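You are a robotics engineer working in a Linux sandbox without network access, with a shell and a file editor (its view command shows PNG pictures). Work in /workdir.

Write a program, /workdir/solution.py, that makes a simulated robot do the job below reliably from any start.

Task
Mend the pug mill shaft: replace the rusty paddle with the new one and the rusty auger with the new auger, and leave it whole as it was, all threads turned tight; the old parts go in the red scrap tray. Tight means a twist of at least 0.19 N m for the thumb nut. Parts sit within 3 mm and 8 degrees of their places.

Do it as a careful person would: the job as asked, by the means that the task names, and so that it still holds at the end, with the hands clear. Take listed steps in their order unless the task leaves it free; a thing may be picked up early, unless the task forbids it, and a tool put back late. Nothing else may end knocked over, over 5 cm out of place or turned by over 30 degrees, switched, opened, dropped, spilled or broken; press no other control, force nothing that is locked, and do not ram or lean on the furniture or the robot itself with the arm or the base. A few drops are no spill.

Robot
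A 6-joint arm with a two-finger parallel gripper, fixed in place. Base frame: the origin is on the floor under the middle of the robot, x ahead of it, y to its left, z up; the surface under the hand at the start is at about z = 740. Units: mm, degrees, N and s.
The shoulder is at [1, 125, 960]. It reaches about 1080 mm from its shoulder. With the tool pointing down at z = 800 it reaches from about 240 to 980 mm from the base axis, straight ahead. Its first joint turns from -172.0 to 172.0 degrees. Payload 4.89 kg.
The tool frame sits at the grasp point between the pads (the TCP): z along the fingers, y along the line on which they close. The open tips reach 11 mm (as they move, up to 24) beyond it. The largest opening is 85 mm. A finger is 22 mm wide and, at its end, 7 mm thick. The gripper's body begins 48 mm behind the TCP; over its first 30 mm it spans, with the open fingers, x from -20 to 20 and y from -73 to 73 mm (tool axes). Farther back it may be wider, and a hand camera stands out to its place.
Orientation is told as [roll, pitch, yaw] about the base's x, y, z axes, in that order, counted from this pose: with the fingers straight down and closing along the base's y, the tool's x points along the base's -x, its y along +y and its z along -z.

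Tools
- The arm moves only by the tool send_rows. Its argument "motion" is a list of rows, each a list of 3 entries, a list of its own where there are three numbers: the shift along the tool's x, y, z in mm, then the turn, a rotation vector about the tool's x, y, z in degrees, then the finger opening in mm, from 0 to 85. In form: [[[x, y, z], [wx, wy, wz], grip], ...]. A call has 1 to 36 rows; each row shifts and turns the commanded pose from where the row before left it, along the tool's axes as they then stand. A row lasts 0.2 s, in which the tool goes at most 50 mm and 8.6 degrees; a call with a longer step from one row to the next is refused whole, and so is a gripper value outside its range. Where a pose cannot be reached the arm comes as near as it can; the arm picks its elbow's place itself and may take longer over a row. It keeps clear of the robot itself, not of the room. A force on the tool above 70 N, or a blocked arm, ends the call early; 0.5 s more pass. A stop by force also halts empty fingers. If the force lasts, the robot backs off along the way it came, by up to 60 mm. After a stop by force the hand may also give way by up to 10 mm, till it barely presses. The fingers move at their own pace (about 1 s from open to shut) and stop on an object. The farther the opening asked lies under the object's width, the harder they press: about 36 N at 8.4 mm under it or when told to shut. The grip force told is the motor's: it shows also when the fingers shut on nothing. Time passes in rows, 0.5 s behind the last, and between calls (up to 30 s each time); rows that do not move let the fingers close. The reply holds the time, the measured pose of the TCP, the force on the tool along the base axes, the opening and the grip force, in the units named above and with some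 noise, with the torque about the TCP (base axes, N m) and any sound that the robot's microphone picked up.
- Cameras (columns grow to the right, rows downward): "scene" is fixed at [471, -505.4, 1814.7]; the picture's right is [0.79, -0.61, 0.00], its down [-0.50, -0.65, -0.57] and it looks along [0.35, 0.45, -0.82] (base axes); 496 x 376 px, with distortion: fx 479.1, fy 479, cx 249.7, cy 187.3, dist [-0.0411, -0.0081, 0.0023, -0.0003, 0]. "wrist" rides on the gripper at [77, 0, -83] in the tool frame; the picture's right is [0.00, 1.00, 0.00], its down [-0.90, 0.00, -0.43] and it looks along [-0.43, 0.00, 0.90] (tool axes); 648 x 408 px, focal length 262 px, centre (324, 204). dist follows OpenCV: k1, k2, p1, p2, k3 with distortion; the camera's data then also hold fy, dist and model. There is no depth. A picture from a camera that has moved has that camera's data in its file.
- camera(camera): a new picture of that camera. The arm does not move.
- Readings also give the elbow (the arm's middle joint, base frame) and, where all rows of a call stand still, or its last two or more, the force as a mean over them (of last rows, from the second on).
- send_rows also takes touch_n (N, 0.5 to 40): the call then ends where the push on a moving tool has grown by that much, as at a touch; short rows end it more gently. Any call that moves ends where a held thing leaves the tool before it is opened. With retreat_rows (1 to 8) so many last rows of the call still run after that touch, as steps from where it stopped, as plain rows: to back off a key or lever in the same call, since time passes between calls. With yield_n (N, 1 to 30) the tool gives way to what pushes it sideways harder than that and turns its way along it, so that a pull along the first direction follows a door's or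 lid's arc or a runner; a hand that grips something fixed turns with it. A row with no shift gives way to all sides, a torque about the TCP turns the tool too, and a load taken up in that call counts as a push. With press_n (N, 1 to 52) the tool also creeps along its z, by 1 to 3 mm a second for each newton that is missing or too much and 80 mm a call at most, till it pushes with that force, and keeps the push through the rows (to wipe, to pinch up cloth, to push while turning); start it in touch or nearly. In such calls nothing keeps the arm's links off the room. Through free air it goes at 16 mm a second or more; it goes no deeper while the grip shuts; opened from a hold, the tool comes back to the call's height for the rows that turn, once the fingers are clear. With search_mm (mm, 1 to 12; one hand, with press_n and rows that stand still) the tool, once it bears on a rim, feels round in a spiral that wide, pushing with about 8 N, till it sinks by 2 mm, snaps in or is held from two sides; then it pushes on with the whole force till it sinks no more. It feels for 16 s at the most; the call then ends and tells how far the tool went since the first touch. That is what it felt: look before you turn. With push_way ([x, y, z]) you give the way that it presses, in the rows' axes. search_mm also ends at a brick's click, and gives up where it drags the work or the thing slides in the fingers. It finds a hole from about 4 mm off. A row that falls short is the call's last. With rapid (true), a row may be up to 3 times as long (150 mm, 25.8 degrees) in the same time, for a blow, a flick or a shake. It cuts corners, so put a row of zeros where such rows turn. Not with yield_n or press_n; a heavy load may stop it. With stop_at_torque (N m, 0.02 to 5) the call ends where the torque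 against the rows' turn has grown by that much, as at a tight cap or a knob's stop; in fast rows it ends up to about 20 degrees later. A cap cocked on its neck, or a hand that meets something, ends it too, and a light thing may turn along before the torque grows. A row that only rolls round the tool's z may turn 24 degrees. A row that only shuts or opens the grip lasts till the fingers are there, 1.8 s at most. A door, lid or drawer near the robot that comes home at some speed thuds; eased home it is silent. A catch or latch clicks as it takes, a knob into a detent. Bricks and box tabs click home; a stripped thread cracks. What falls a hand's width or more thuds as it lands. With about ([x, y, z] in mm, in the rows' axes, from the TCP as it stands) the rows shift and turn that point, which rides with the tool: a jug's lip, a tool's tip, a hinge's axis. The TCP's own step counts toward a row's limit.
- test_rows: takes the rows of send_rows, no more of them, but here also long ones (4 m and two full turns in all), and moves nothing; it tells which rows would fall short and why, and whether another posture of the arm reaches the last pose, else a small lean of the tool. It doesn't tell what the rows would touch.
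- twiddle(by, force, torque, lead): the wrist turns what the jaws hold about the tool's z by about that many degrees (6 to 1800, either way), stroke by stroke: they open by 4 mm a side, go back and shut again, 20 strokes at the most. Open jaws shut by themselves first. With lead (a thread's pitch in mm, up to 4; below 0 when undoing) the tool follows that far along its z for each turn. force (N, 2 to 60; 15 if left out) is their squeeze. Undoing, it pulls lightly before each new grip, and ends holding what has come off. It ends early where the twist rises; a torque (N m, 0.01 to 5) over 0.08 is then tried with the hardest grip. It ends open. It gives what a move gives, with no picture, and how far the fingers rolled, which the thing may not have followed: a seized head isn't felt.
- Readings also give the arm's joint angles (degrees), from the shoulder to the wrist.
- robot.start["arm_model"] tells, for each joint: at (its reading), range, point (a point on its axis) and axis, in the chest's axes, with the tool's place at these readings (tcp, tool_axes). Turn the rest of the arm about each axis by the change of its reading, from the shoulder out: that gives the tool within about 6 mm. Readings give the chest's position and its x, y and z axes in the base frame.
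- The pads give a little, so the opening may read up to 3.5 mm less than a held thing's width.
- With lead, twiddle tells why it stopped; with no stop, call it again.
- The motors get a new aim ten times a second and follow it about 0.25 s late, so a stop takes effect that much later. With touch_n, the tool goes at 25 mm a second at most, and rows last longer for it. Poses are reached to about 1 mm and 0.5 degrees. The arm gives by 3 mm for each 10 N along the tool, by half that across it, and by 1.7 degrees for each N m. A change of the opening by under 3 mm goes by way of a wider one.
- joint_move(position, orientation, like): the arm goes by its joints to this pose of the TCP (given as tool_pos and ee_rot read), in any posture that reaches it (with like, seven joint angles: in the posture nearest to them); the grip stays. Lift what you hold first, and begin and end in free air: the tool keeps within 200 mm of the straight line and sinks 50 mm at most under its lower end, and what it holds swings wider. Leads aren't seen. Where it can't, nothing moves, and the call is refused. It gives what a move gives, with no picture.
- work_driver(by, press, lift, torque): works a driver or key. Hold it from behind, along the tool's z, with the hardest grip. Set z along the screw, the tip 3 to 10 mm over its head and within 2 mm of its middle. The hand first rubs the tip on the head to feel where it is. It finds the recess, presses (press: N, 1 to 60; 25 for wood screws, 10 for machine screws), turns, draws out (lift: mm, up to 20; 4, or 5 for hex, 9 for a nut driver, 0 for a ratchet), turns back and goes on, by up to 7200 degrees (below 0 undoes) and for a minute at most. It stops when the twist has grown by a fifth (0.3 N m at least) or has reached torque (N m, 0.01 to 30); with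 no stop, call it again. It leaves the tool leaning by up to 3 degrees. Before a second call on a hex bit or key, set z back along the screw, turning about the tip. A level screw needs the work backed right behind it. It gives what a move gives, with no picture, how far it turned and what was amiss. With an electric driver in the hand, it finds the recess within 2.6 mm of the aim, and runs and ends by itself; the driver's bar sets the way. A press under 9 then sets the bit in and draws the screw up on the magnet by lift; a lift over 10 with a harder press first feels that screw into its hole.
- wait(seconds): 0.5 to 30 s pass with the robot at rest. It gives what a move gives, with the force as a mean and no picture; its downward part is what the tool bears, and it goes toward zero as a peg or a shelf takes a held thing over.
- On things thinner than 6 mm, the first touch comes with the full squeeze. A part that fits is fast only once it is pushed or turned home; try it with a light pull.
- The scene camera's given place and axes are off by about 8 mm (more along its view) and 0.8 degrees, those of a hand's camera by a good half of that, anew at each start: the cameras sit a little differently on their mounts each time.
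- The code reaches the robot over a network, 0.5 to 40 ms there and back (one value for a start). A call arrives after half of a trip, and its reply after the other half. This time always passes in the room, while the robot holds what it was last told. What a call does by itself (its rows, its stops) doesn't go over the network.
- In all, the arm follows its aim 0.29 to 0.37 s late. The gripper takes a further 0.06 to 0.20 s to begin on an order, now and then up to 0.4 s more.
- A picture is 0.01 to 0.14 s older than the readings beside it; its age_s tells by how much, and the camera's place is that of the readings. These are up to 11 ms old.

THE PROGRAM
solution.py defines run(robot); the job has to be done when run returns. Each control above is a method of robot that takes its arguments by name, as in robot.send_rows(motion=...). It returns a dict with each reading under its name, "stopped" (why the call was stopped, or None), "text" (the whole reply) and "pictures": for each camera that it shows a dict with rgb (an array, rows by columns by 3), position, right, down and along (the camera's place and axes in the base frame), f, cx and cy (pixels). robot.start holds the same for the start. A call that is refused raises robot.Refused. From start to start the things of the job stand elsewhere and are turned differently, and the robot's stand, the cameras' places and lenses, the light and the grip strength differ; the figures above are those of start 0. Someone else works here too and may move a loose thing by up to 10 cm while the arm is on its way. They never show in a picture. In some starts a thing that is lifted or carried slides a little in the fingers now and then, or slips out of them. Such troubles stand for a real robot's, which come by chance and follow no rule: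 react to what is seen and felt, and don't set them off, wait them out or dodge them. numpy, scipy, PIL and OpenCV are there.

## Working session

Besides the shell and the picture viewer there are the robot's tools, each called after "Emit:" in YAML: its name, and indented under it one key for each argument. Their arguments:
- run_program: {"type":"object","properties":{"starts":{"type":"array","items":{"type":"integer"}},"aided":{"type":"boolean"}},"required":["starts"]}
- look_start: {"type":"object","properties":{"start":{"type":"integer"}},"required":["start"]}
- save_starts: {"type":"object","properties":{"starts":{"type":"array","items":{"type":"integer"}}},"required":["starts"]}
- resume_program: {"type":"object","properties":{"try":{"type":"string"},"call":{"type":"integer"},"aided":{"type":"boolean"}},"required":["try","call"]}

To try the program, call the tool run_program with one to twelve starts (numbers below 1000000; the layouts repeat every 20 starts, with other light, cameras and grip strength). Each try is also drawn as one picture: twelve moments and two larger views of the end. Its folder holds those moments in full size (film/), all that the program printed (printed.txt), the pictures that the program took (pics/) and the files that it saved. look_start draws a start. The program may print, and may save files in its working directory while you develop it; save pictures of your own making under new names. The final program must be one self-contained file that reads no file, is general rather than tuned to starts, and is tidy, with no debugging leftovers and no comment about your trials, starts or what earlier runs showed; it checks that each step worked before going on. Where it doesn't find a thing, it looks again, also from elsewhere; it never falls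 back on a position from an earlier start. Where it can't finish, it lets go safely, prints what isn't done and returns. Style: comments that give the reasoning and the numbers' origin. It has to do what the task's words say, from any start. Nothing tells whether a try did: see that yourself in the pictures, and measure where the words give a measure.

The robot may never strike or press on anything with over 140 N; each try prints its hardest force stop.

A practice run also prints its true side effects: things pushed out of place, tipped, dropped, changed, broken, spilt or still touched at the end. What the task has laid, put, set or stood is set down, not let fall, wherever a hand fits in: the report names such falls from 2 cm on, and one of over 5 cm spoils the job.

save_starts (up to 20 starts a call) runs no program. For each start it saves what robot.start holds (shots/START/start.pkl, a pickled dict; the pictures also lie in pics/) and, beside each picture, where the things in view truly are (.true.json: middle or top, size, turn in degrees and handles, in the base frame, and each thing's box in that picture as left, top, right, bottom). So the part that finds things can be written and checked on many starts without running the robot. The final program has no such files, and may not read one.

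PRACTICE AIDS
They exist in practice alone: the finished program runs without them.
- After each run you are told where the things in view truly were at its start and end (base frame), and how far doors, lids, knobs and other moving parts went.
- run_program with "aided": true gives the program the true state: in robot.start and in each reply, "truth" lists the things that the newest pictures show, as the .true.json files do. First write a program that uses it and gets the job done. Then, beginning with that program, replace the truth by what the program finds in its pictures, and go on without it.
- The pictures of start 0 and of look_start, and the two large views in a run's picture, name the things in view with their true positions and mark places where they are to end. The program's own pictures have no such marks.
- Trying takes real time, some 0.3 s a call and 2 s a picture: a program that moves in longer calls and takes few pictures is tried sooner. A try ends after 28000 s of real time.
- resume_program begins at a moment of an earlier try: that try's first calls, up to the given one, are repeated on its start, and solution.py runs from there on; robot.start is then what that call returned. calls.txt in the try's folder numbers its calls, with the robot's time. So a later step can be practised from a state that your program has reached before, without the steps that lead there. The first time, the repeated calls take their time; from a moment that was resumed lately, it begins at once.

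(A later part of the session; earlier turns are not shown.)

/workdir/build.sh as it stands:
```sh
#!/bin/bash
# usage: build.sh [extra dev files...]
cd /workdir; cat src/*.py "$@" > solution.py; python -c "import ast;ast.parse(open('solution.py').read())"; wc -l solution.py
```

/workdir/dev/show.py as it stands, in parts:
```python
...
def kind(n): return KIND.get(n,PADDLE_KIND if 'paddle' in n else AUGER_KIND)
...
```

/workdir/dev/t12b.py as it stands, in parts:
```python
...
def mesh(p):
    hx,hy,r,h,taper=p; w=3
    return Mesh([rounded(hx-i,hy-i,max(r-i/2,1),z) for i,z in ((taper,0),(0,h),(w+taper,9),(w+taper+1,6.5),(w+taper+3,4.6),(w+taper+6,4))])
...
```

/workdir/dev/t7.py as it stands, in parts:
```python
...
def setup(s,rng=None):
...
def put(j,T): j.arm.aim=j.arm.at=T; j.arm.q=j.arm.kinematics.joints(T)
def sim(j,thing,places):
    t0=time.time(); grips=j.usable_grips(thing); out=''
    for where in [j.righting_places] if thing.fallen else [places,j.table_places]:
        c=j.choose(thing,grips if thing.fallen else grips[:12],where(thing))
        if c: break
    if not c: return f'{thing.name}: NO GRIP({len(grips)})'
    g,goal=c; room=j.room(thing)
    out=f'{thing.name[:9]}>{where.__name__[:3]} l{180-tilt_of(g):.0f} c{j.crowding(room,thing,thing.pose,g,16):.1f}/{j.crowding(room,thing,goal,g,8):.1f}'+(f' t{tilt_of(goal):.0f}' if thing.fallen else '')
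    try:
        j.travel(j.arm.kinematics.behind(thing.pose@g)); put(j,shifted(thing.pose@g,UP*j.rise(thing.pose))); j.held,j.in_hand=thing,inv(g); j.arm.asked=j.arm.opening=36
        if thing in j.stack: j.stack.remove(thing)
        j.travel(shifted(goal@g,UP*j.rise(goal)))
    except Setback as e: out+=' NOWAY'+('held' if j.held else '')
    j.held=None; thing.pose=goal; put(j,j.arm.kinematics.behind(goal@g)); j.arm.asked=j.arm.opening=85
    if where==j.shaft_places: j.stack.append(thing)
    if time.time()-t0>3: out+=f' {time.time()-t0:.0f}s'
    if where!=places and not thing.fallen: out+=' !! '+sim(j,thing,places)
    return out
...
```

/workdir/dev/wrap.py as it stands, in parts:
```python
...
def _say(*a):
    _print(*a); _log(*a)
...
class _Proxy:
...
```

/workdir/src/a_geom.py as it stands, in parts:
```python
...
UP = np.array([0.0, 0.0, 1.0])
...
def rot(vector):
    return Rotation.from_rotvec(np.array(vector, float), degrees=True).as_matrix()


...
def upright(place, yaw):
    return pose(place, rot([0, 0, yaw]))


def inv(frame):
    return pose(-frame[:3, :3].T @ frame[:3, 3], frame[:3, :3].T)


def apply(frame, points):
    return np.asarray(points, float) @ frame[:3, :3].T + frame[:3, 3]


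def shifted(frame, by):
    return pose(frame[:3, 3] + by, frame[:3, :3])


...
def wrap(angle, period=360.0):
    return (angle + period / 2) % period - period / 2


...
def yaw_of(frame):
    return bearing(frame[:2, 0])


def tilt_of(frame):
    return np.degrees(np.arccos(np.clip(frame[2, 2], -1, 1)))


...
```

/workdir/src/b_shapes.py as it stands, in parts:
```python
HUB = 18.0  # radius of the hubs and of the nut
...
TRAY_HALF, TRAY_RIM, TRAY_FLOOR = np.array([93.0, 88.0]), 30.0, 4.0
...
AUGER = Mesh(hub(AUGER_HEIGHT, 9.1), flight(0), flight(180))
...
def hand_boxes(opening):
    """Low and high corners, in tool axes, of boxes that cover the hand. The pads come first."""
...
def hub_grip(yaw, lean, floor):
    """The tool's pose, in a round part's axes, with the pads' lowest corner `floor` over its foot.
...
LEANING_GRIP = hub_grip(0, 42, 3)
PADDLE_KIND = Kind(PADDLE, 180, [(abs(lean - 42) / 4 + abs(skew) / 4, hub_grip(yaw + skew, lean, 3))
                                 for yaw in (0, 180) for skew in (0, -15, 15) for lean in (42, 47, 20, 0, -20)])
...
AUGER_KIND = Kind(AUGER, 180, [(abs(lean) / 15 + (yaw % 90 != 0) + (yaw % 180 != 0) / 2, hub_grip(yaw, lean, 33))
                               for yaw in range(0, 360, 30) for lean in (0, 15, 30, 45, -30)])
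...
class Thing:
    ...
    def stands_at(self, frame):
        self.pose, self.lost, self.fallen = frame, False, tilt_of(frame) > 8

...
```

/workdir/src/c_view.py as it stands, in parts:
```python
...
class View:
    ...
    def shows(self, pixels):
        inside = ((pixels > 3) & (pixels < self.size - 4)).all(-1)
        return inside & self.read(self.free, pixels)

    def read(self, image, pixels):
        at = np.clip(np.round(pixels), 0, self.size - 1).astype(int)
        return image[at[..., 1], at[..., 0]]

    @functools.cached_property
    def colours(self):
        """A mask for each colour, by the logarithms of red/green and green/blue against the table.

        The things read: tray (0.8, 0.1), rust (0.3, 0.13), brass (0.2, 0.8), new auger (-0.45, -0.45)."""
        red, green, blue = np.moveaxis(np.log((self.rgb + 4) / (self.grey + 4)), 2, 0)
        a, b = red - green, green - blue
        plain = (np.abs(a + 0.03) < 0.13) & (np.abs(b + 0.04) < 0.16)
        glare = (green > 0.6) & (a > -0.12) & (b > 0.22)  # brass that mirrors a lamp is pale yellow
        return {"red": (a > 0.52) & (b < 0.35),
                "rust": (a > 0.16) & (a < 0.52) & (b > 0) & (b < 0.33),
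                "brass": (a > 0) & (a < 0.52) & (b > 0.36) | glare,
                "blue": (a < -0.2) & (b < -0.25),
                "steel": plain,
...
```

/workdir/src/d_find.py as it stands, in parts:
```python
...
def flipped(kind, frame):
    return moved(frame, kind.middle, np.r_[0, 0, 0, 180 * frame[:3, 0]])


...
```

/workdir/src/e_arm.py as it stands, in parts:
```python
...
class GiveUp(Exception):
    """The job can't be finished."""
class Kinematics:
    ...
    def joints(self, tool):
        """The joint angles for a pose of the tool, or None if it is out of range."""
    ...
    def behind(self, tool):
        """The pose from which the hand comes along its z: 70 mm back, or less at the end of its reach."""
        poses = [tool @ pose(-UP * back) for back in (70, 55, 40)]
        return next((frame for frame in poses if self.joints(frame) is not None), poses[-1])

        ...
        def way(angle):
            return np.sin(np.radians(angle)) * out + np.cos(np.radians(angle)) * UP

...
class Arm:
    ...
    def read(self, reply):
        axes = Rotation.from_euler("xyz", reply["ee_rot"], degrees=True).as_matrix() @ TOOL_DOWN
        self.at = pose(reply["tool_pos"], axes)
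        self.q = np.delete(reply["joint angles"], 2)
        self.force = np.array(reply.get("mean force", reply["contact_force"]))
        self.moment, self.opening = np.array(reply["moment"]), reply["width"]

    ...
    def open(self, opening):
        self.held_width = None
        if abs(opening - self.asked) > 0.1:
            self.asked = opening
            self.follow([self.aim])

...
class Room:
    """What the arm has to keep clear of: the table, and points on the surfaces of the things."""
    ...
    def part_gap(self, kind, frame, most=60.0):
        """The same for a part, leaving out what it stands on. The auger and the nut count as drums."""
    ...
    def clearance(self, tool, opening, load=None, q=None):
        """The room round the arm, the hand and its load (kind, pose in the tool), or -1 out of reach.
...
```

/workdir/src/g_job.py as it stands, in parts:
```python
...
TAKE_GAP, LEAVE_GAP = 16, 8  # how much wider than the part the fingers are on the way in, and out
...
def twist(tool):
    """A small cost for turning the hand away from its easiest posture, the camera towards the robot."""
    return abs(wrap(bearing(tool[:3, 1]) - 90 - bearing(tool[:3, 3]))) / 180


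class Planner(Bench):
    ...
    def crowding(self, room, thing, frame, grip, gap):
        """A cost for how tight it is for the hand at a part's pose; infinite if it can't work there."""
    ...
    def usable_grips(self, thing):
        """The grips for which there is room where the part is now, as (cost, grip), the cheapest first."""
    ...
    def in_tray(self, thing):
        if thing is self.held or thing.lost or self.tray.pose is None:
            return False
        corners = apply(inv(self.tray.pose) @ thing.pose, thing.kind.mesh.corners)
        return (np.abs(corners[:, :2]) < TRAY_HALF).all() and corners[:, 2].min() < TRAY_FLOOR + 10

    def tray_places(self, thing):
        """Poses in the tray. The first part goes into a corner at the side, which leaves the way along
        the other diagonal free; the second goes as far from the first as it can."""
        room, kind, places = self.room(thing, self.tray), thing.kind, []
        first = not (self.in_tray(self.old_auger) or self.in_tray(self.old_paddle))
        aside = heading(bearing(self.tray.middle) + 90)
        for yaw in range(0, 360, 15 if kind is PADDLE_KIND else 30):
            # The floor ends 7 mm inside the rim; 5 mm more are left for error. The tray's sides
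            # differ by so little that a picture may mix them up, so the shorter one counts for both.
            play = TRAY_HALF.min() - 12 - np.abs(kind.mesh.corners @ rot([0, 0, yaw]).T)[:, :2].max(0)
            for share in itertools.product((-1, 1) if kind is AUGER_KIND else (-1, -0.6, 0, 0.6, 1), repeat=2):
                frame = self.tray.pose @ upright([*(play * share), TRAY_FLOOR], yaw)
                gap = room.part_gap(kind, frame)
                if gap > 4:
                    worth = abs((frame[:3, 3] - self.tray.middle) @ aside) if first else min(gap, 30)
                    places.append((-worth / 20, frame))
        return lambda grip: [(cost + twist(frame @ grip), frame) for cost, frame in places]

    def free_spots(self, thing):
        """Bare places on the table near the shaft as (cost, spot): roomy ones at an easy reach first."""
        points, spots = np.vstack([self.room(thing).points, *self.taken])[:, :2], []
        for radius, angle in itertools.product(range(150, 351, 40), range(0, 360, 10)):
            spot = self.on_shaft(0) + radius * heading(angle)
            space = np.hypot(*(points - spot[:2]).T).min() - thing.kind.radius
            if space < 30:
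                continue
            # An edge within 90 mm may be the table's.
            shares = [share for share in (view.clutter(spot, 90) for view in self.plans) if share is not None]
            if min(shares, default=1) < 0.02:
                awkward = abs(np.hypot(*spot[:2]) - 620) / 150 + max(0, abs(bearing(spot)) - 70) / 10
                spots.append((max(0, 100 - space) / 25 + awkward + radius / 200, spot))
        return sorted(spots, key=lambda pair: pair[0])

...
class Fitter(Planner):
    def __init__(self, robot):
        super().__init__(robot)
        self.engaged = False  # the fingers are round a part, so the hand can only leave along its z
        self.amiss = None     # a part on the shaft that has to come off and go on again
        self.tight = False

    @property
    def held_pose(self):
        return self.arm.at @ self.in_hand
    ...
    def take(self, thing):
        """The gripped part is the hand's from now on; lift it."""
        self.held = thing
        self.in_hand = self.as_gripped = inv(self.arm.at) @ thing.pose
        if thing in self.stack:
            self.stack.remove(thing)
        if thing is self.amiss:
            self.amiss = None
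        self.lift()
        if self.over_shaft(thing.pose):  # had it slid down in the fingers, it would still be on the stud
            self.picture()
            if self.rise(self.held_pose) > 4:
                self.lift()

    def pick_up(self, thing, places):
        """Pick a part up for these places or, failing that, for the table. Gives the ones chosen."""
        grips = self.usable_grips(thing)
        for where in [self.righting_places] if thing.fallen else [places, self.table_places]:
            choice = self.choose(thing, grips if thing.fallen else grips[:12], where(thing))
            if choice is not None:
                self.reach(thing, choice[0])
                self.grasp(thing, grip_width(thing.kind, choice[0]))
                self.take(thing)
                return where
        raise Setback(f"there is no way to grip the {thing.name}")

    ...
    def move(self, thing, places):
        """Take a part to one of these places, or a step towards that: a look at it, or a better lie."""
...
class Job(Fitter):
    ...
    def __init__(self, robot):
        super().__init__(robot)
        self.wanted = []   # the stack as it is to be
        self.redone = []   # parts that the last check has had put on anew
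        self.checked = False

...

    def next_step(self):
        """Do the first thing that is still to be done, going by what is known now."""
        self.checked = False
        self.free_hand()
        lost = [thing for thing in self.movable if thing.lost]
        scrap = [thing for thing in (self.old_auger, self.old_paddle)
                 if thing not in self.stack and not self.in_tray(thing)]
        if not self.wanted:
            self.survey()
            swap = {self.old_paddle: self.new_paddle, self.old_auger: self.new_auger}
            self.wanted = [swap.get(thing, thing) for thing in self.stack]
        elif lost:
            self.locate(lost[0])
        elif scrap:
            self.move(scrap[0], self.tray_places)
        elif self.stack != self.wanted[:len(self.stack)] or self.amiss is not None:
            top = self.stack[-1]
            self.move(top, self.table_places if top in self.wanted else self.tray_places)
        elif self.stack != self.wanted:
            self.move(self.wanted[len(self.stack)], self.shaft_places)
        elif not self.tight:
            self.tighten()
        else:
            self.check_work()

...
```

```bash
cd /workdir; python - <<'E'
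p='src/g_job.py'; s=open(p).read()
a=s.index("    def tray_places(self, thing):"); b=s.index("    def free_spots")
s=s[:a]+'''    def tray_poses(self, kind):
        """Upright poses all over the tray's floor."""
        for yaw in range(0, 360, 15 if kind is PADDLE_KIND else 30):
            # The floor ends 7 mm inside the rim; 5 mm more are left for error. The tray's sides
            # differ by so little that a picture may mix them up, so the shorter one counts for both.
            play = TRAY_HALF.min() - 12 - np.abs(kind.mesh.corners @ rot([0, 0, yaw]).T)[:, :2].max(0)
            for share in itertools.product((-1, 0, 1) if kind is AUGER_KIND else (-1, -0.6, 0, 0.6, 1), repeat=2):
                yield self.tray.pose @ upright([*(play * share), TRAY_FLOOR], yaw)

    def room_left(self, spots):
        """For each spot of the auger: its gap to the farthest pose in the tray that the paddle can be laid at."""
        room, gaps = self.room(self.old_auger, self.old_paddle), np.zeros(len(spots))
        for frame in self.tray_poses(PADDLE_KIND):
            outside = np.maximum(np.abs(apply(inv(frame), spots)) - PADDLE_KIND.high, 0)
            gap = np.hypot(*outside[:, :2].T) - AUGER_KIND.radius
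            if (gap > gaps).any() and self.crowding(room, self.old_paddle, frame, LEANING_GRIP, LEAVE_GAP) < np.inf:
                gaps = np.maximum(gaps, gap)
        return gaps

    def tray_places(self, thing):
        """Poses in the tray, as far as can be from the other old part or from where that is to go."""
        room, frames = self.room(thing, self.tray), list(self.tray_poses(thing.kind))
        gaps = worths = [room.part_gap(thing.kind, frame) for frame in frames]
        if thing is self.old_auger and not self.in_tray(self.old_paddle):
            worths = self.room_left([frame[:3, 3] for frame in frames])
        places = [(-min(worth, 30) / 8, frame) for worth, gap, frame in zip(worths, gaps, frames) if gap > 4]
        return lambda grip: [(cost + twist(frame @ grip), frame) for cost, frame in places]

'''+s[b:]
s=s.replace('''        self.redone = []   # parts''','''        self.redone = []   # parts''')
s=s.replace('''        elif scrap:
            self.move(scrap[0], self.tray_places)
        elif self.stack != self.wanted[:len(self.stack)] or self.amiss is not None:
            top = self.stack[-1]
            self.move(top, self.table_places if top in self.wanted else self.tray_places)
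''','''        elif astray:
            self.scrap(astray[0])
        elif self.stack != self.wanted[:len(self.stack)] or self.amiss is not None:
            if self.stack[-1] in self.wanted:
                self.move(self.stack[-1], self.table_places)
            else:
                self.scrap(self.stack[-1])
''')
s=s.replace('''        scrap = [thing for thing in (self.old_auger, self.old_paddle)
                 if thing not in''','''        astray = [thing for thing in (self.old_auger, self.old_paddle)
                  if thing not in''')
s=s.replace('''    def next_step(self):''','''    def scrap(self, thing):
        """Take an old part to the tray. An auger that has fallen into its middle has to make room first."""
        if thing is self.old_paddle and self.room_left([self.old_auger.middle])[0] < 8:
            thing = self.old_auger
        self.move(thing, self.tray_places)

    def next_step(self):''')
s=s.replace('''        """Pick a part up for these places or, failing that, for the table. Gives the ones chosen."""
''','''        """Pick a part up for these places or, failing that, for the table. Gives the ones chosen."""
        if self.lifts[thing] > 12:  # turning a fallen part over takes up to three
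            raise GiveUp(f"the {thing.name} can't be got to its place")
''')
s=s.replace('''        self.tight = False

    @property''','''        self.tight = False
        self.lifts = collections.Counter()

    @property''')
s=s.replace('''        self.held = thing
        self.in_hand = self.as''','''        self.held = thing
        self.lifts[thing] += 1
        self.in_hand = self.as''')
open(p,'w').write(s)
p='dev/t7.py'; s=open(p).read()
s=s.replace("def sim(j,thing,places):","def sim(j,thing,places,depth=0):").replace("out+=' !! '+sim(j,thing,places)","out+=' !! '+(sim(j,thing,places,depth+1) if depth<2 else 'NO END')")
open(p,'w').write(s)
E
cat > dev/all7.sh <<'E'
cd /workdir; export OMP_NUM_THREADS=1 OPENBLAS_NUM_THREADS=1
timeout 500 python dev/t7.py 0 1 2 3 4 5 6 7 8 9 > /tmp/a.txt & timeout 500 python dev/t7.py 10 11 12 13 14 15 16 17 18 19 > /tmp/b.txt; wait; cat /tmp/a.txt /tmp/b.txt | sed 's/thumb nut/nut/g; s/rusty /r/g; s/good padd/gp/g; s/new paddl/np/g; s/new auger/na/g' > /tmp/all7.txt
E
time bash dev/all7.sh; awk -F'|' '{split($1,a," "); print a[1],$6,$8}' /tmp/all7.txt; grep -c "NO" /tmp/all7.txt
```

```text
0  raug>tra l0 c0.3/0.0   rpad>tra l42 c1.1/3.8 
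1  raug>tra l0 c0.3/0.0   rpad>tra l42 c1.1/4.2 
2  raug>tra l0 c0.3/0.0   rpad>tra l42 c1.1/3.8 
3  raug>tra l15 c0.3/0.0   rpad>tra l42 c1.1/4.2 
4  raug>tra l0 c0.3/0.0   rpad>tra l42 c1.1/3.8 
5  raug>tra l0 c0.3/0.0   rpad>tra l42 c1.1/3.8 
6  raug>tra l15 c0.3/0.0   rpad>tab l42 c1.1/0.0 !! rpad>tab l42 c0.0/0.0 !! rpad>tab l42 c0.0/0.0 !! NO END
7  raug>tra l0 c0.3/0.0   rpad>tra l42 c1.4/3.9 
8  raug>tra l0 c0.3/0.0   rpad>tra l42 c1.1/3.8 
9  raug>tra l0 c0.3/0.0   rpad>tra l42 c1.1/3.8 
10  raug>tra l0 c0.3/0.0   rpad>tra l42 c1.1/3.8 
11  raug>tra l0 c0.3/0.0   rpad>tra l42 c1.1/5.8 
12  raug>tra l0 c0.3/0.0   rpad>tra l42 c1.1/3.8 
13  raug>tra l0 c0.3/0.0   rpad>tra l42 c1.1/5.8 
14  raug>tra l0 c0.3/0.0   rpad>tra l42 c1.1/3.8 
15  raug>tra l0 c0.3/0.0   rpad>tra l42 c1.1/3.8 
16  raug>tra l0 c0.3/0.0   rpad>tra l42 c1.1/5.8 
17  raug>tra l0 c0.3/0.0   rpad>tra l42 c1.1/5.8 
18  raug>tra l0 c0.3/0.0   rpad>tra l42 c1.1/4.2 
19  raug>tra l0 c0.3/0.0   rpad>tra l42 c1.1/4.2 
1
real	1m7.100s
user	2m9.182s
sys	0m0.588s
```

```bash
cd /workdir; cat > /tmp/d.py <<'E'
exec(open('/workdir/dev/t7.py').read().split("\nif __name")[0])
j=setup(6); room=j.room(j.old_auger,j.old_paddle); K=room.kinematics
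for lean in (0,20,30,35,42,47):
    g=hub_grip(0,lean,3); o=[]; n=0
    for f in j.tray_poses(PADDLE_KIND):
        c=j.crowding(room,j.old_paddle,f,g,8); n+=K.joints(f@g) is not None
        if c<np.inf: o.append((round(c,1),round(wrap(yaw_of(f)-47)),apply(inv(j.tray.pose),f[:3,3])[:2].round()))
    print(lean,n,len(o),sorted(o,key=lambda t:t[0])[:6])
print(j.room_left([f[:3,3] for f in j.tray_poses(AUGER_KIND)])[:9])
g=LEANING_GRIP
for f in j.tray_poses(PADDLE_KIND):
    if K.joints(f@g) is not None:
        t=f@g; print(round(wrap(yaw_of(f)-47)),apply(inv(j.tray.pose),f[:3,3])[:2].round(),[round(room.clearance(x,44),1) for x in (t,K.behind(t),shifted(t,UP*45))],end=' | ')
E
python /tmp/d.py | cut -c1-3000
```

```text
0 0 0 []
20 94 52 [(np.float64(3.3), -47, array([35.,  0.])), (np.float64(3.4), -47, array([ 35., -10.])), (np.float64(3.5), -2, array([ 13., -13.])), (np.float64(3.6), -47, array([35., -6.])), (np.float64(3.6), -32, array([28.,  6.])), (np.float64(3.7), -2, array([-13., -22.]))]
30 155 76 [(np.float64(2.9), -47, array([35.,  0.])), (np.float64(2.9), -2, array([-13., -13.])), (np.float64(3.0), -62, array([47.,  6.])), (np.float64(3.1), -2, array([-22., -22.])), (np.float64(3.4), -47, array([35.,  6.])), (np.float64(3.4), -32, array([ 0., -6.]))]
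35 172 69 [(np.float64(3.2), -2, array([-22., -22.])), (np.float64(3.3), -32, array([ 0., 10.])), (np.float64(3.5), -47, array([35.,  0.])), (np.float64(3.5), -17, array([-20., -14.])), (np.float64(3.5), -2, array([-13., -13.])), (np.float64(3.6), -62, array([47.,  6.]))]
42 185 59 [(np.float64(3.1), -32, array([ 0., 10.])), (np.float64(3.3), -47, array([ 35., -10.])), (np.float64(3.8), -62, array([ 47., -10.])), (np.float64(3.8), -47, array([  0., -10.])), (np.float64(3.8), -32, array([-28.,  10.])), (np.float64(3.8), -17, array([-34.,  -8.]))]
47 190 54 [(np.float64(3.5), -47, array([35., -6.])), (np.float64(3.6), -62, array([ 47., -10.])), (np.float64(3.7), -32, array([ 0., 10.])), (np.float64(3.9), -47, array([ 0., -6.])), (np.float64(3.9), -32, array([ 28., -10.])), (np.float64(4.0), -62, array([ 28., -10.]))]
[18.54 13.32 21.09  0.    0.    0.    5.56 13.32 21.09]
-62 [ 28. -10.] [np.float64(4.0), np.float64(40.1), np.float64(41.2)] | -62 [28. -6.] [np.float64(3.8), np.float64(42.5), np.float64(41.1)] | -62 [28.  0.] [np.float64(3.8), np.float64(46.5), np.float64(41.2)] | -62 [28.  6.] [np.float64(3.8), np.float64(50.9), np.float64(41.1)] | -62 [ 47. -10.] [np.float64(4.1), np.float64(40.2), np.float64(28.8)] | -62 [47. -6.] [np.float64(3.8), np.float64(42.0), np.float64(28.8)] | -62 [47.  0.] [np.float64(3.8), np.float64(42.1), np.float64(28.9)] | -62 [47.  6.] [np.float64(3.9), np.float64(42.0), np.float64(28.8)] | -62 [47. 10.] [np.float64(3.9), np.float64(42.1), np.float64(28.9)] | -47 [  0. -10.] [np.float64(4.2), np.float64(43.6), np.float64(48.8)] | -47 [ 0. -6.] [np.float64(3.8), np.float64(46.4), np.float64(48.8)] | -47 [0. 0.] [np.float64(3.8), np.float64(50.9), np.float64(48.8)] | -47 [0. 6.] [np.float64(3.8), np.float64(55.4), np.float64(48.8)] | -47 [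 0. 10.] [np.float64(4.0), np.float64(55.8), np.float64(48.8)] | -47 [ 35. -10.] [np.float64(4.6), np.float64(41.3), np.float64(35.5)] | -47 [35. -6.] [np.float64(4.0), np.float64(41.3), np.float64(35.6)] | -47 [35.  0.] [np.float64(3.8), np.float64(41.2), np.float64(35.5)] | -47 [35.  6.] [np.float64(3.8), np.float64(41.2), np.float64(35.5)] | -47 [35. 10.] [np.float64(4.0), np.float64(41.2), np.float64(35.5)] | -47 [ 58. -10.] [np.float64(0.0), np.float64(30.4), np.float64(23.5)] | -47 [58. -6.] [np.float64(0.0), np.float64(30.3), np.float64(23.5)] | -47 [58.  0.] [np.float64(0.0), np.float64(30.3), np.float64(23.4)] | -47 [58.  6.] [np.float64(0.0), np.float64(30.3), np.float64(23.4)] | -47 [58. 10.] [np.float64(0.0), np.float64(30.3), np.float64(23.4)] | -32 [-47. -10.] [np.float64(3.8), np.float64(39.9), np.float64(28.8)] | -32 [-47.  -6.] [np.float64(3.8), np.float64(42.1), np.float64(28.9)] | -32 [-28. -10.] [np.float64(3.9), np.float64(40.1), np.float64(41.1)] | -32 [-28.  -6.] [np.float64(3.8), np.float64(42.5), np.float64(41.1)] | -32 [-28.   0.] [np.float64(3.8), np.float64(46.5), np.float64(41.1)] | -32 [-28.   6.] [np.float64(3.8), np.float64(50.8), np.float64(41.1)] | -32 [-28.  10.] [np.float64(4.1), np.float64(53.8), np.float64(41.2)] | -32 [  0. -10.] [np.float64(3.9), np.float64(40.2), np.float64(48.8)] | -32 [ 0. -6.] [np.float64(3.8), np.float64(42.6), np.float64(48.8)] | -32 [0. 0.] [np.float64(3.8), np.float64(46.6), np.float64(48.8)] | -32 [0. 6.] [np.float64(3.9), np.float64(51.0), np.float64(48.8)] | -32 [ 0. 10.] [np.float64(4.9), np.float64(53.9), np.float64(48.9)] | -32 [ 28. -10.] [np.float64(3.9), np.float64(38.0), np.float64(40.4)] | -32 [28. -6.] [np.float64(3.8), np.float64(38.2), np.float64(40.6)] | -32 [28.  0.] [np.float64(3.8), np.float64(38.1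), np.float64(40.4)] | -32 [28.  6.] [np.float64(3.8), np.float64(38.2), np.float64(40.6)] | -32 [28. 10.] [np.float64(3.8), np.float64(38.0), np.float64(40.4)] | -32 [ 47. -10.] [np.float64(2.9), np.float64(30.2), np.float64(28.4)] | -32 [47. -6.] [np.float64(0.9), np.flo
```

```bash
cd /workdir; python - <<'E'
p='src/g_job.py'; s=open(p).read()
a=s.index("    def room_left(self"); b=s.index("    def free_spots")
s=s[:a]+'''    def room_left(self, spot):
        """How far the paddle and the hand could stay from an auger that stood at this spot in the tray."""
        room = self.room(self.old_auger, self.old_paddle)
        auger = Room(None, None, [(AUGER, upright([*spot[:2], self.table + TRAY_FLOOR], yaw)) for yaw in (0, 90)])
        hand = hand_boxes(2 * HUB + LEAVE_GAP)
        ways = [(min(auger.part_gap(PADDLE_KIND, frame), auger.gap(frame @ LEANING_GRIP, hand, 30)), frame)
                for frame in self.tray_poses(PADDLE_KIND) if room.kinematics.joints(frame @ LEANING_GRIP) is not None]
        return next((gap for gap, frame in sorted(ways, key=lambda way: -way[0])
                     if self.crowding(room, self.old_paddle, frame, LEANING_GRIP, LEAVE_GAP) < 6), 0.0)

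    def tray_places(self, thing):
        """Poses in the tray, as far as can be from the other old part or from where that is to go."""
        room, places, room_left = self.room(thing, self.tray), [], functools.cache(self.room_left)
        first = thing is self.old_auger and not self.in_tray(self.old_paddle)
        for frame in self.tray_poses(thing.kind):
            gap = room.part_gap(thing.kind, frame, 30)
            if gap > 4:
                places.append((-room_left(tuple(frame[:2, 3].round())) / 4 if first else -gap / 20, frame))
        return lambda grip: [(cost + twist(frame @ grip), frame) for cost, frame in places]

'''+s[b:]
s=s.replace('''            # The floor ends 7 mm inside the rim; 5 mm more''','''            # The wall's foot is 5 mm inside the rim; 5 mm more''').replace("TRAY_HALF.min() - 12 - np.abs(kind.mesh.corners @ rot([0, 0, yaw]).T)[:, :2].max(0)","TRAY_HALF.min() - 10 - np.ceil(np.abs(kind.mesh.corners @ rot([0, 0, yaw]).T)[:, :2].max(0) - 0.1)")
s=s.replace("self.room_left([self.old_auger.middle])[0] < 8","self.room_left(self.old_auger.middle) < 2")
open(p,'w').write(s)
p='dev/t7.py'; s=open(p).read()
s=s.replace("    if time.time()-t0>3:","    if thing is j.old_auger: out+=f' left{j.room_left(thing.middle):.1f}'\n    if time.time()-t0>3:")
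open(p,'w').write(s)
E
time bash dev/all7.sh; awk -F'|' '{split($1,a," "); print a[1],$6,$8}' /tmp/all7.txt; grep -c "NO" /tmp/all7.txt
```

```text
0  raug>tra l0 c0.3/0.0 left9.3 5s   rpad>tra l42 c1.1/4.1 
1  raug>tra l0 c0.3/0.0 left9.4 4s   rpad>tra l42 c1.1/4.2 
2  raug>tra l0 c0.3/0.0 left9.3 6s   rpad>tra l42 c1.1/4.1 
3  raug>tra l15 c0.3/0.0 left9.4 3s   rpad>tra l42 c1.1/4.2 
4  raug>tra l0 c0.3/0.0 left9.3 5s   rpad>tra l42 c1.1/4.1 
5  raug>tra l0 c0.3/0.0 left9.4 5s   rpad>tra l42 c1.1/4.2 
6  raug>tra l15 c0.3/0.0 left0.0   rpad>tab l42 c1.1/0.0 !! rpad>tab l42 c0.0/0.0 !! rpad>tab l42 c0.0/0.0 !! NO END
7  raug>tra l0 c0.3/0.0 left9.3 7s   rpad>tra l42 c1.1/4.1 
8  raug>tra l0 c0.3/0.0 left9.4 6s   rpad>tra l42 c1.1/4.2 
9  raug>tra l0 c0.3/0.0 left9.4 4s   rpad>tra l42 c1.1/4.2 
10  raug>tra l0 c0.3/0.0 left9.4 5s   rpad>tra l42 c1.1/4.2 
11  raug>tra l15 c0.3/0.0 left9.3 4s   rpad>tra l42 c1.1/4.1 
12  raug>tra l0 c0.3/0.0 left9.4 7s   rpad>tra l42 c1.1/3.8 
13  raug>tra l15 c0.3/0.0 left9.3 4s   rpad>tra l42 c1.1/4.1 
14  raug>tra l0 c0.3/0.0 left9.3 5s   rpad>tra l42 c1.1/4.1 
15  raug>tra l0 c0.3/0.0 left9.4 6s   rpad>tra l42 c1.1/4.2 
16  raug>tra l0 c0.3/0.0 left9.4 5s   rpad>tra l42 c1.1/4.2 
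17  raug>tra l15 c0.3/0.0 left9.4 4s   rpad>tra l42 c1.1/4.2 
18  raug>tra l0 c0.3/0.0 left9.3 6s   rpad>tra l42 c1.1/4.1 
19  raug>tra l0 c0.3/0.0 left9.3 5s   rpad>tra l42 c1.1/3.8 
1
real	1m53.856s
user	3m38.699s
sys	0m1.360s
```

```bash
cd /workdir; cat > /tmp/d.py <<'E'
exec(open('/workdir/dev/t7.py').read().split("\nif __name")[0])
j=setup(6); room=j.room(j.old_auger,j.old_paddle); K=room.kinematics
for f in list(j.tray_poses(AUGER_KIND))[:9]:
    n=[sum(j.crowding(room,j.old_auger,f,hub_grip(y,l,33),8)<np.inf for y in range(0,360,15)) for l in (0,15,30,45)]
    print(apply(inv(j.tray.pose),f[:3,3]).round(),round(np.hypot(*f[:2,3])),j.room_left(f[:3,3]),n)
j.stack.pop(); j.nut.pose=None
G=j.usable_grips(j.old_auger); print([(round(c,1),round(180-tilt_of(g))) for c,g in G])
E
python /tmp/d.py | sed 's/np.float64//g; s/np.int64//g'| cut -c1-3000
```

```text
[-32. -32.   4.] 1036 0.0 [0, 0, 4, 4]
[-32.   0.   4.] 1057 0.0 [0, 0, (3), (3)]
[-32.  32.   4.] 1078 9.303530517587683 [0, 0, 0, 1]
[  0. -32.   4.] 1012 0.0 [0, 3, (5), (4)]
[0. 0. 4.] 1033 0.0 [0, 0, (3), 3]
[ 0. 32.  4.] 1055 0.0 [0, 0, 1, (2)]
[ 32. -32.   4.] 988 0.0 [0, (8), 5, (5)]
[32.  0.  4.] 1010 0.0 [0, (3), 3, (4)]
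[32. 32.  4.] 1032 9.040474308621764 [0, 0, 2, 2]
[((0.5), 0), ((0.6), 0), ((1.0), 0), ((1.2), 0), ((1.4), 15), ((1.6), 15), ((1.9), 15), ((2.0), 0), ((2.0), 0), ((2.0), 0), ((2.0), 0), ((2.1), 0), ((2.1), 0), ((2.2), 15), ((2.2), 0), ((2.5), 30), ((2.6), 30), ((2.9), 15), ((2.9), 15), ((3.0), 30), ((3.0), 15), ((3.0), 15), ((3.1), 15), ((3.1), 15), ((3.2), 30), ((3.2), 15), ((3.5), 45), ((4.0), 30), ((4.0), 30), ((4.0), 30), ((4.0), 30), ((4.0), 30), ((4.0), 30), ((4.0), 30), ((4.1), 45), ((4.1), 30), ((4.1), 30), ((4.1), 30), ((4.2), 30), ((5.0), 45), ((5.1), 45), ((5.1), 45), ((5.1), 45), ((5.1), 45)]
```

```bash
cd /workdir; sed -i 's/grips if thing.fallen else grips\[:12\]/grips/' src/g_job.py dev/t7.py; time bash dev/all7.sh; cut -d'|' -f5- /tmp/all7.txt | sed 's/ c[0-9.]*\/[0-9.]*//g'; grep -c "NO" /tmp/all7.txt
```

```text
 nut>tab l0 | raug>tra l0 left9.3 4s | gp>tab l42 | rpad>tra l42 | np>sha l42 | gp>sha l42 | na>sha l0 | nut>sha l0
 nut>tab l0 | raug>tra l0 left9.4 4s | gp>tab l42 | rpad>tra l42 | np>sha l42 | gp>sha l42 | na>sha l0 | nut>sha l0
 nut>tab l0 | raug>tra l0 left9.3 6s | gp>tab l42 | rpad>tra l42 | np>sha l42 | gp>sha l42 | na>sha l0 | nut>sha l0
 nut>tab l0 | raug>tra l15 left9.4 | gp>tab l42 | rpad>tra l42 | np>sha l42 | gp>sha l42 | na>sha l0 | nut>sha l0
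 nut>tab l0 | raug>tra l0 left9.3 5s | gp>tab l42 | rpad>tra l42 | np>sha l42 | gp>sha l42 | na>sha l0 | nut>sha l0
 nut>tab l0 | raug>tra l0 left9.4 5s | gp>tab l42 | rpad>tra l42 | np>sha l42 | gp>sha l42 | na>sha l0 | nut>sha l0
 nut>tab l0 | raug>tra l30 left9.0 | gp>tab l42 | rpad>tra l42 | np>sha l42 | gp>sha l42 | na>sha l30 | nut>sha l0
 nut>tab l0 | raug>tra l0 left9.3 7s | gp>tab l42 | rpad>tra l42 | np>sha l42 | gp>sha l42 | na>sha l0 | nut>sha l0
 nut>tab l0 | raug>tra l0 left9.4 7s | gp>tab l42 | rpad>tra l42 | np>sha l42 | gp>sha l42 | na>sha l30 | nut>sha l0
 nut>tab l0 | raug>tra l0 left9.4 6s | gp>tab l42 | rpad>tra l42 | np>sha l42 | gp>sha l42 | na>sha l0 | nut>sha l0
 nut>tab l0 | raug>tra l0 left9.4 5s | gp>tab l42 | rpad>tra l42 | np>sha l42 | gp>sha l42 | na>sha l0 | nut>sha l0
 nut>tab l0 | raug>tra l15 left9.3 4s | gp>tab l42 | rpad>tra l42 | np>sha l42 | gp>sha l42 | na>sha l0 | nut>sha l0
 nut>tab l0 | raug>tra l0 left9.4 6s | gp>tab l42 | rpad>tra l42 | np>sha l42 | gp>sha l42 | na>sha l0 | nut>sha l0
 nut>tab l0 | raug>tra l15 left9.3 4s | gp>tab l42 | rpad>tra l42 | np>sha l42 | gp>sha l42 | na>sha l0 | nut>sha l0
 nut>tab l0 | raug>tra l0 left9.3 5s | gp>tab l42 | rpad>tra l42 | np>sha l42 | gp>sha l42 | na>sha l0 | nut>sha l0
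 nut>tab l0 | raug>tra l0 left9.4 6s | gp>tab l42 | rpad>tra l42 | np>tab l20 !! np>sha l42 | gp>sha l42 | na>sha l0 | nut>sha l0
 nut>tab l0 | raug>tra l0 left9.4 4s | gp>tab l42 | rpad>tra l42 | np>sha l42 | gp>sha l42 | na>sha l0 | nut>sha l0
 nut>tab l0 | raug>tra l15 left9.4 4s | gp>tab l42 | rpad>tra l42 | np>sha l42 | gp>sha l42 | na>sha l0 | nut>sha l0
 nut>tab l0 | raug>tra l0 left9.3 6s | gp>tab l42 | rpad>tra l42 | np>sha l42 | gp>sha l42 | na>sha l0 | nut>sha l0
 nut>tab l0 | raug>tra l0 left9.3 7s | gp>tab l42 | rpad>tra l42 | np>sha l47 | gp>sha l42 | na>sha l0 | nut>sha l0
0
real	2m7.560s
user	4m4.852s
sys	0m1.141s
```

```bash
cd /workdir; python - <<'E'
p='src/g_job.py'; s=open(p).read()
s=s.replace('''    def room_left(self, spot):
        """How far the paddle and the hand could stay from an auger that stood at this spot in the tray."""
        room = self.room(self.old_auger, self.old_paddle)
        auger = Room(None, None, [(AUGER, upright([*spot[:2], self.table + TRAY_FLOOR], yaw)) for yaw in (0, 90)])
        hand = hand_boxes(2 * HUB + LEAVE_GAP)
''','''    def room_left(self, *poses):
        """How far the paddle and the hand could stay from the auger, were it at these poses in the tray."""
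        room, hand = self.room(self.old_auger, self.old_paddle), hand_boxes(2 * HUB + LEAVE_GAP)
        auger = Room(None, None, [(AUGER, frame) for frame in poses])
''')
s=s.replace('''        room, places, room_left = self.room(thing, self.tray), [], functools.cache(self.room_left)
        first''','''        @functools.cache
        def room_beside(x, y):
            return self.room_left(*(upright([x, y, self.table + TRAY_FLOOR], yaw) for yaw in (0, 90)))

        room, places = self.room(thing, self.tray), []
        first''')
s=s.replace("-room_left(tuple(frame[:2, 3].round())) / 4","-room_beside(*frame[:2, 3].round()) / 4").replace("self.room_left(self.old_auger.middle) < 2","self.room_left(self.old_auger.pose) < 2")
s=s.replace('''            play = TRAY_HALF.min() - 10 - np.ceil(np.abs(kind.mesh.corners @ rot([0, 0, yaw]).T)[:, :2].max(0) - 0.1)
''','''            play = TRAY_HALF.min() - 10 - np.abs(kind.mesh.corners @ rot([0, 0, yaw]).T)[:, :2].max(0).round()
''')
open(p,'w').write(s)
E
sed -i 's/room_left(thing.middle)/room_left(thing.pose)/' dev/t7.py
for f in runs/01[23]*/log.txt; do grep -n "left the fingers\|slipped" $f | cut -d: -f1 | while read n; do echo "== $f"; head -$n $f | grep -v '^    #' | grep "move \|put \|lift\|slide_home\|touch_down" | tail -2 | cut -c1-80;  head -$n $f | grep '^    #' | tail -1 | cut -c1-260; tail -n +$n $f | grep -m1 "locate cpu" | cut -c1-160; done; done
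```

```text
== runs/012_start10/log.txt
[27s #15] move thumb nut table_places
[113s #50] lift
    #53 t123.7 rows1  [560.4, -231.8, 817.1] [-0.3, 0.1, -24.5] F [-0.39, -0.24, 0.06] M [0.0, -0.03, 0.03] w 22.5 0.0 q6 -14.3 stopped in row 1: the held thing left the tool; the commanded pose is now the measured one ['stopped in row 1: the held thing left t
  -> locate cpu 2.7 thumb nut: [ 561.8 -232.3  748.9] yaw -50.4 tilt 0.5  ERR [-0.2  0.7  0.9] yaw 0.0 truetilt 0
== runs/012_start10/log.txt
[169s #76] move good paddle table_places
[181s #82] lift
    #84 t191.0 rows17  [450.8, -335.9, 819.5] [-0.7, -42.8, -36.0] F [-0.7, 0.9, -0.3] M [0.04, 0.01, -0.01] w 22.1 0.1 q6 -21.8 stopped in row 17: the held thing left the tool; the commanded pose is now the measured one ['stopped in row 17: the held thing lef
  -> locate cpu 18.8 good paddle: [ 461.  -369.2  754.3] yaw 145.6 tilt 0.5  ERR [-0.  -0.2  0.3] yaw -0.4 truetilt 0
== runs/012_start10/log.txt
[365s #172] move new auger shaft_places
[382s #183] lift
    #185 t387.1 rows27  [564.0, -673.1, 1050.6] [0.3, -0.1, -56.6] F [0.4, 0.2, 0.2] M [0.01, 0.04, 0.04] w 22.0 0.0 q6 -5.9 stopped in row 11: the held thing left the tool; the commanded pose is now the measured one ['heard: thud', 'stopped in row 11: the hel
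  -> locate cpu 12.2 new auger: [ 569.4 -685.1  767. ] yaw -57.6 tilt 0.2  ERR [-0.6 -0.1  0. ] yaw 0.4 truetilt 0
== runs/012_start10/log.txt
[452s #221] move thumb nut shaft_places
[470s #232] lift
    #234 t474.5 rows18  [569.2, -237.0, 1004.5] [0.7, -0.1, -30.8] F [-0.2, 0.6, 0.1] M [0.01, -0.06, -0.01] w 22.5 0.1 q6 -8.3 stopped in row 9: the held thing left the tool; the commanded pose is now the measured one ['stopped in row 9: the held thing left t
  -> locate cpu 2.7 thumb nut: [ 538.4 -263.   748.3] yaw 104.3 tilt 2.0  ERR [ 0.4 -0.   0.3] yaw 0.0 truetilt 0
== runs/012_start9/log.txt
[133s #59] move rusty auger tray_places
[146s #64] lift
    #65 t148.9 rows18 {'touch_n': 20} [600.2, -530.7, 988.9] [0.3, -0.1, 45.3] F [-0.1, 0.0, -0.7] M [-0.02, 0.03, 0.01] w 21.7 0.1 q6 -100.0 stopped in row 11: the held thing left the tool; the commanded pose is now the measured one ['stopped in row 11: the h
== runs/013_start0/log.txt
[38s #18] move thumb nut table_places
[119s #51] lift
    #52 t121.0 rows6 {'touch_n': 20} [799.4, 100.7, 1009.7] [0.1, 0.0, 161.2] F [0.5, 0.6, 0.4] M [0.01, 0.04, -0.02] w 21.6 0.0 q6 -163.8  
  -> locate cpu 1.4 thumb nut: [799.4  99.6 962.6] yaw 90.1 tilt 0.0  ERR [-0.6 -0.4 -0.4] yaw 0.0 truetilt 0
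== runs/013_start21/log.txt
[179s #83] move good paddle table_places
[193s #90] lift
    #91 t195.9 rows24 {'touch_n': 20} [383.7, 665.2, 938.6] [-0.4, -41.9, 45.4] F [0.5, -0.4, -1.2] M [-0.03, -0.02, -0.02] w 22.4 0.1 q6 8.0 stopped in row 12: the held thing left the tool; the commanded pose is now the measured one ['stopped in row 12: the h
  -> locate cpu 3.0 good paddle: [388.7 671.6 878.6] yaw -134.9 tilt 0.0  ERR [-0.3  0.6  0.6] yaw 0.1 truetilt 0
== runs/013_start23/log.txt
[352s #178] lift
[355s #179] put shaft_places
    #180 t357.9 rows17  [207.5, 642.1, 1050.5] [0.3, -42.0, 73.2] F [-1.0, -1.0, -0.8] M [-0.02, -0.02, 0.0] w 22.1 0.1 q6 -8.0 stopped in row 12: the held thing left the tool; the commanded pose is now the measured one ['heard: thud', 'stopped in row 12: the 
  -> locate cpu 20.1 good paddle: [271.5 640.2 754.6] yaw 68.0 tilt 0.2  ERR [0.5 0.2 0.6] yaw 0.0 truetilt 0
```

```bash
cd /workdir; cat > dev/drops.py <<'E'

# ======================= development only: open the fingers at random to exercise the recovery =======================
import os as _os
_rng=np.random.default_rng(int.from_bytes(_os.urandom(4),'little')); _F=dict(left=None,count=0)
_take=Job.take
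def _tk(j,t):
    _F['left']=int(_rng.integers(5,48)) if _rng.random()<0.45 and _F['count']<5 and not t.fallen else None
    return _take(j,t)
Job.take=_tk
_sr0=_Proxy.send_rows
def _send(s,motion,**k):
    j=getattr(s,'job',None)
    if j is None or j.held is None or j.arm.held_width is None or _F['left'] is None: return _sr0(s,motion,**k)
    if _F['left']>=len(motion) or len(motion)<3:
        _F['left']=max(0,_F['left']-len(motion)); return _sr0(s,motion,**k)
    n=_F['left']; _F['left']=None; _F['count']+=1
    o=_sr0(s,motion[:n]+[[a,b,48.0] for a,b,c in motion[n:n+3]],**k)
    _sr0(s,[[[0,0,0],[0,0,0],48.0]]*3)
    _say(f'### DEV DROP {j.held.name} at',o['tool_pos'],'call',s.n)
    o=dict(_sr0(s,[[[0,0,0],[0,0,0],motion[0][2]]])); o['stopped']='dev drop'
    return o
_Proxy.send_rows=_send
E
cat > dev/flips.py <<'E'

# ======================= development only: make the program turn parts over by lying to it =======================
_LIE={'thumb nut':True,'new auger':True}
_loc=Job.locate
def _lc(j,t):
    _loc(j,t)
    if _LIE.get(t.name) and t not in j.stack:
        if tilt_of(t.pose)>160:
            _LIE[t.name]=False; _say('### DEV: now truly upside down',t.name,'call',j.robot.n)
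            t.stands_at(flipped(t.kind,t.pose)); t.lost=t.fallen=True
        else: t.stands_at(flipped(t.kind,t.pose))
Job.locate=_lc
_ll=Job.last_look
def _l2(j,t):
    if _LIE.get(t.name): return
    _ll(j,t)
Job.last_look=_l2
E
./build.sh dev/wrap.py dev/drops.py
```

```text
1993 solution.py
```

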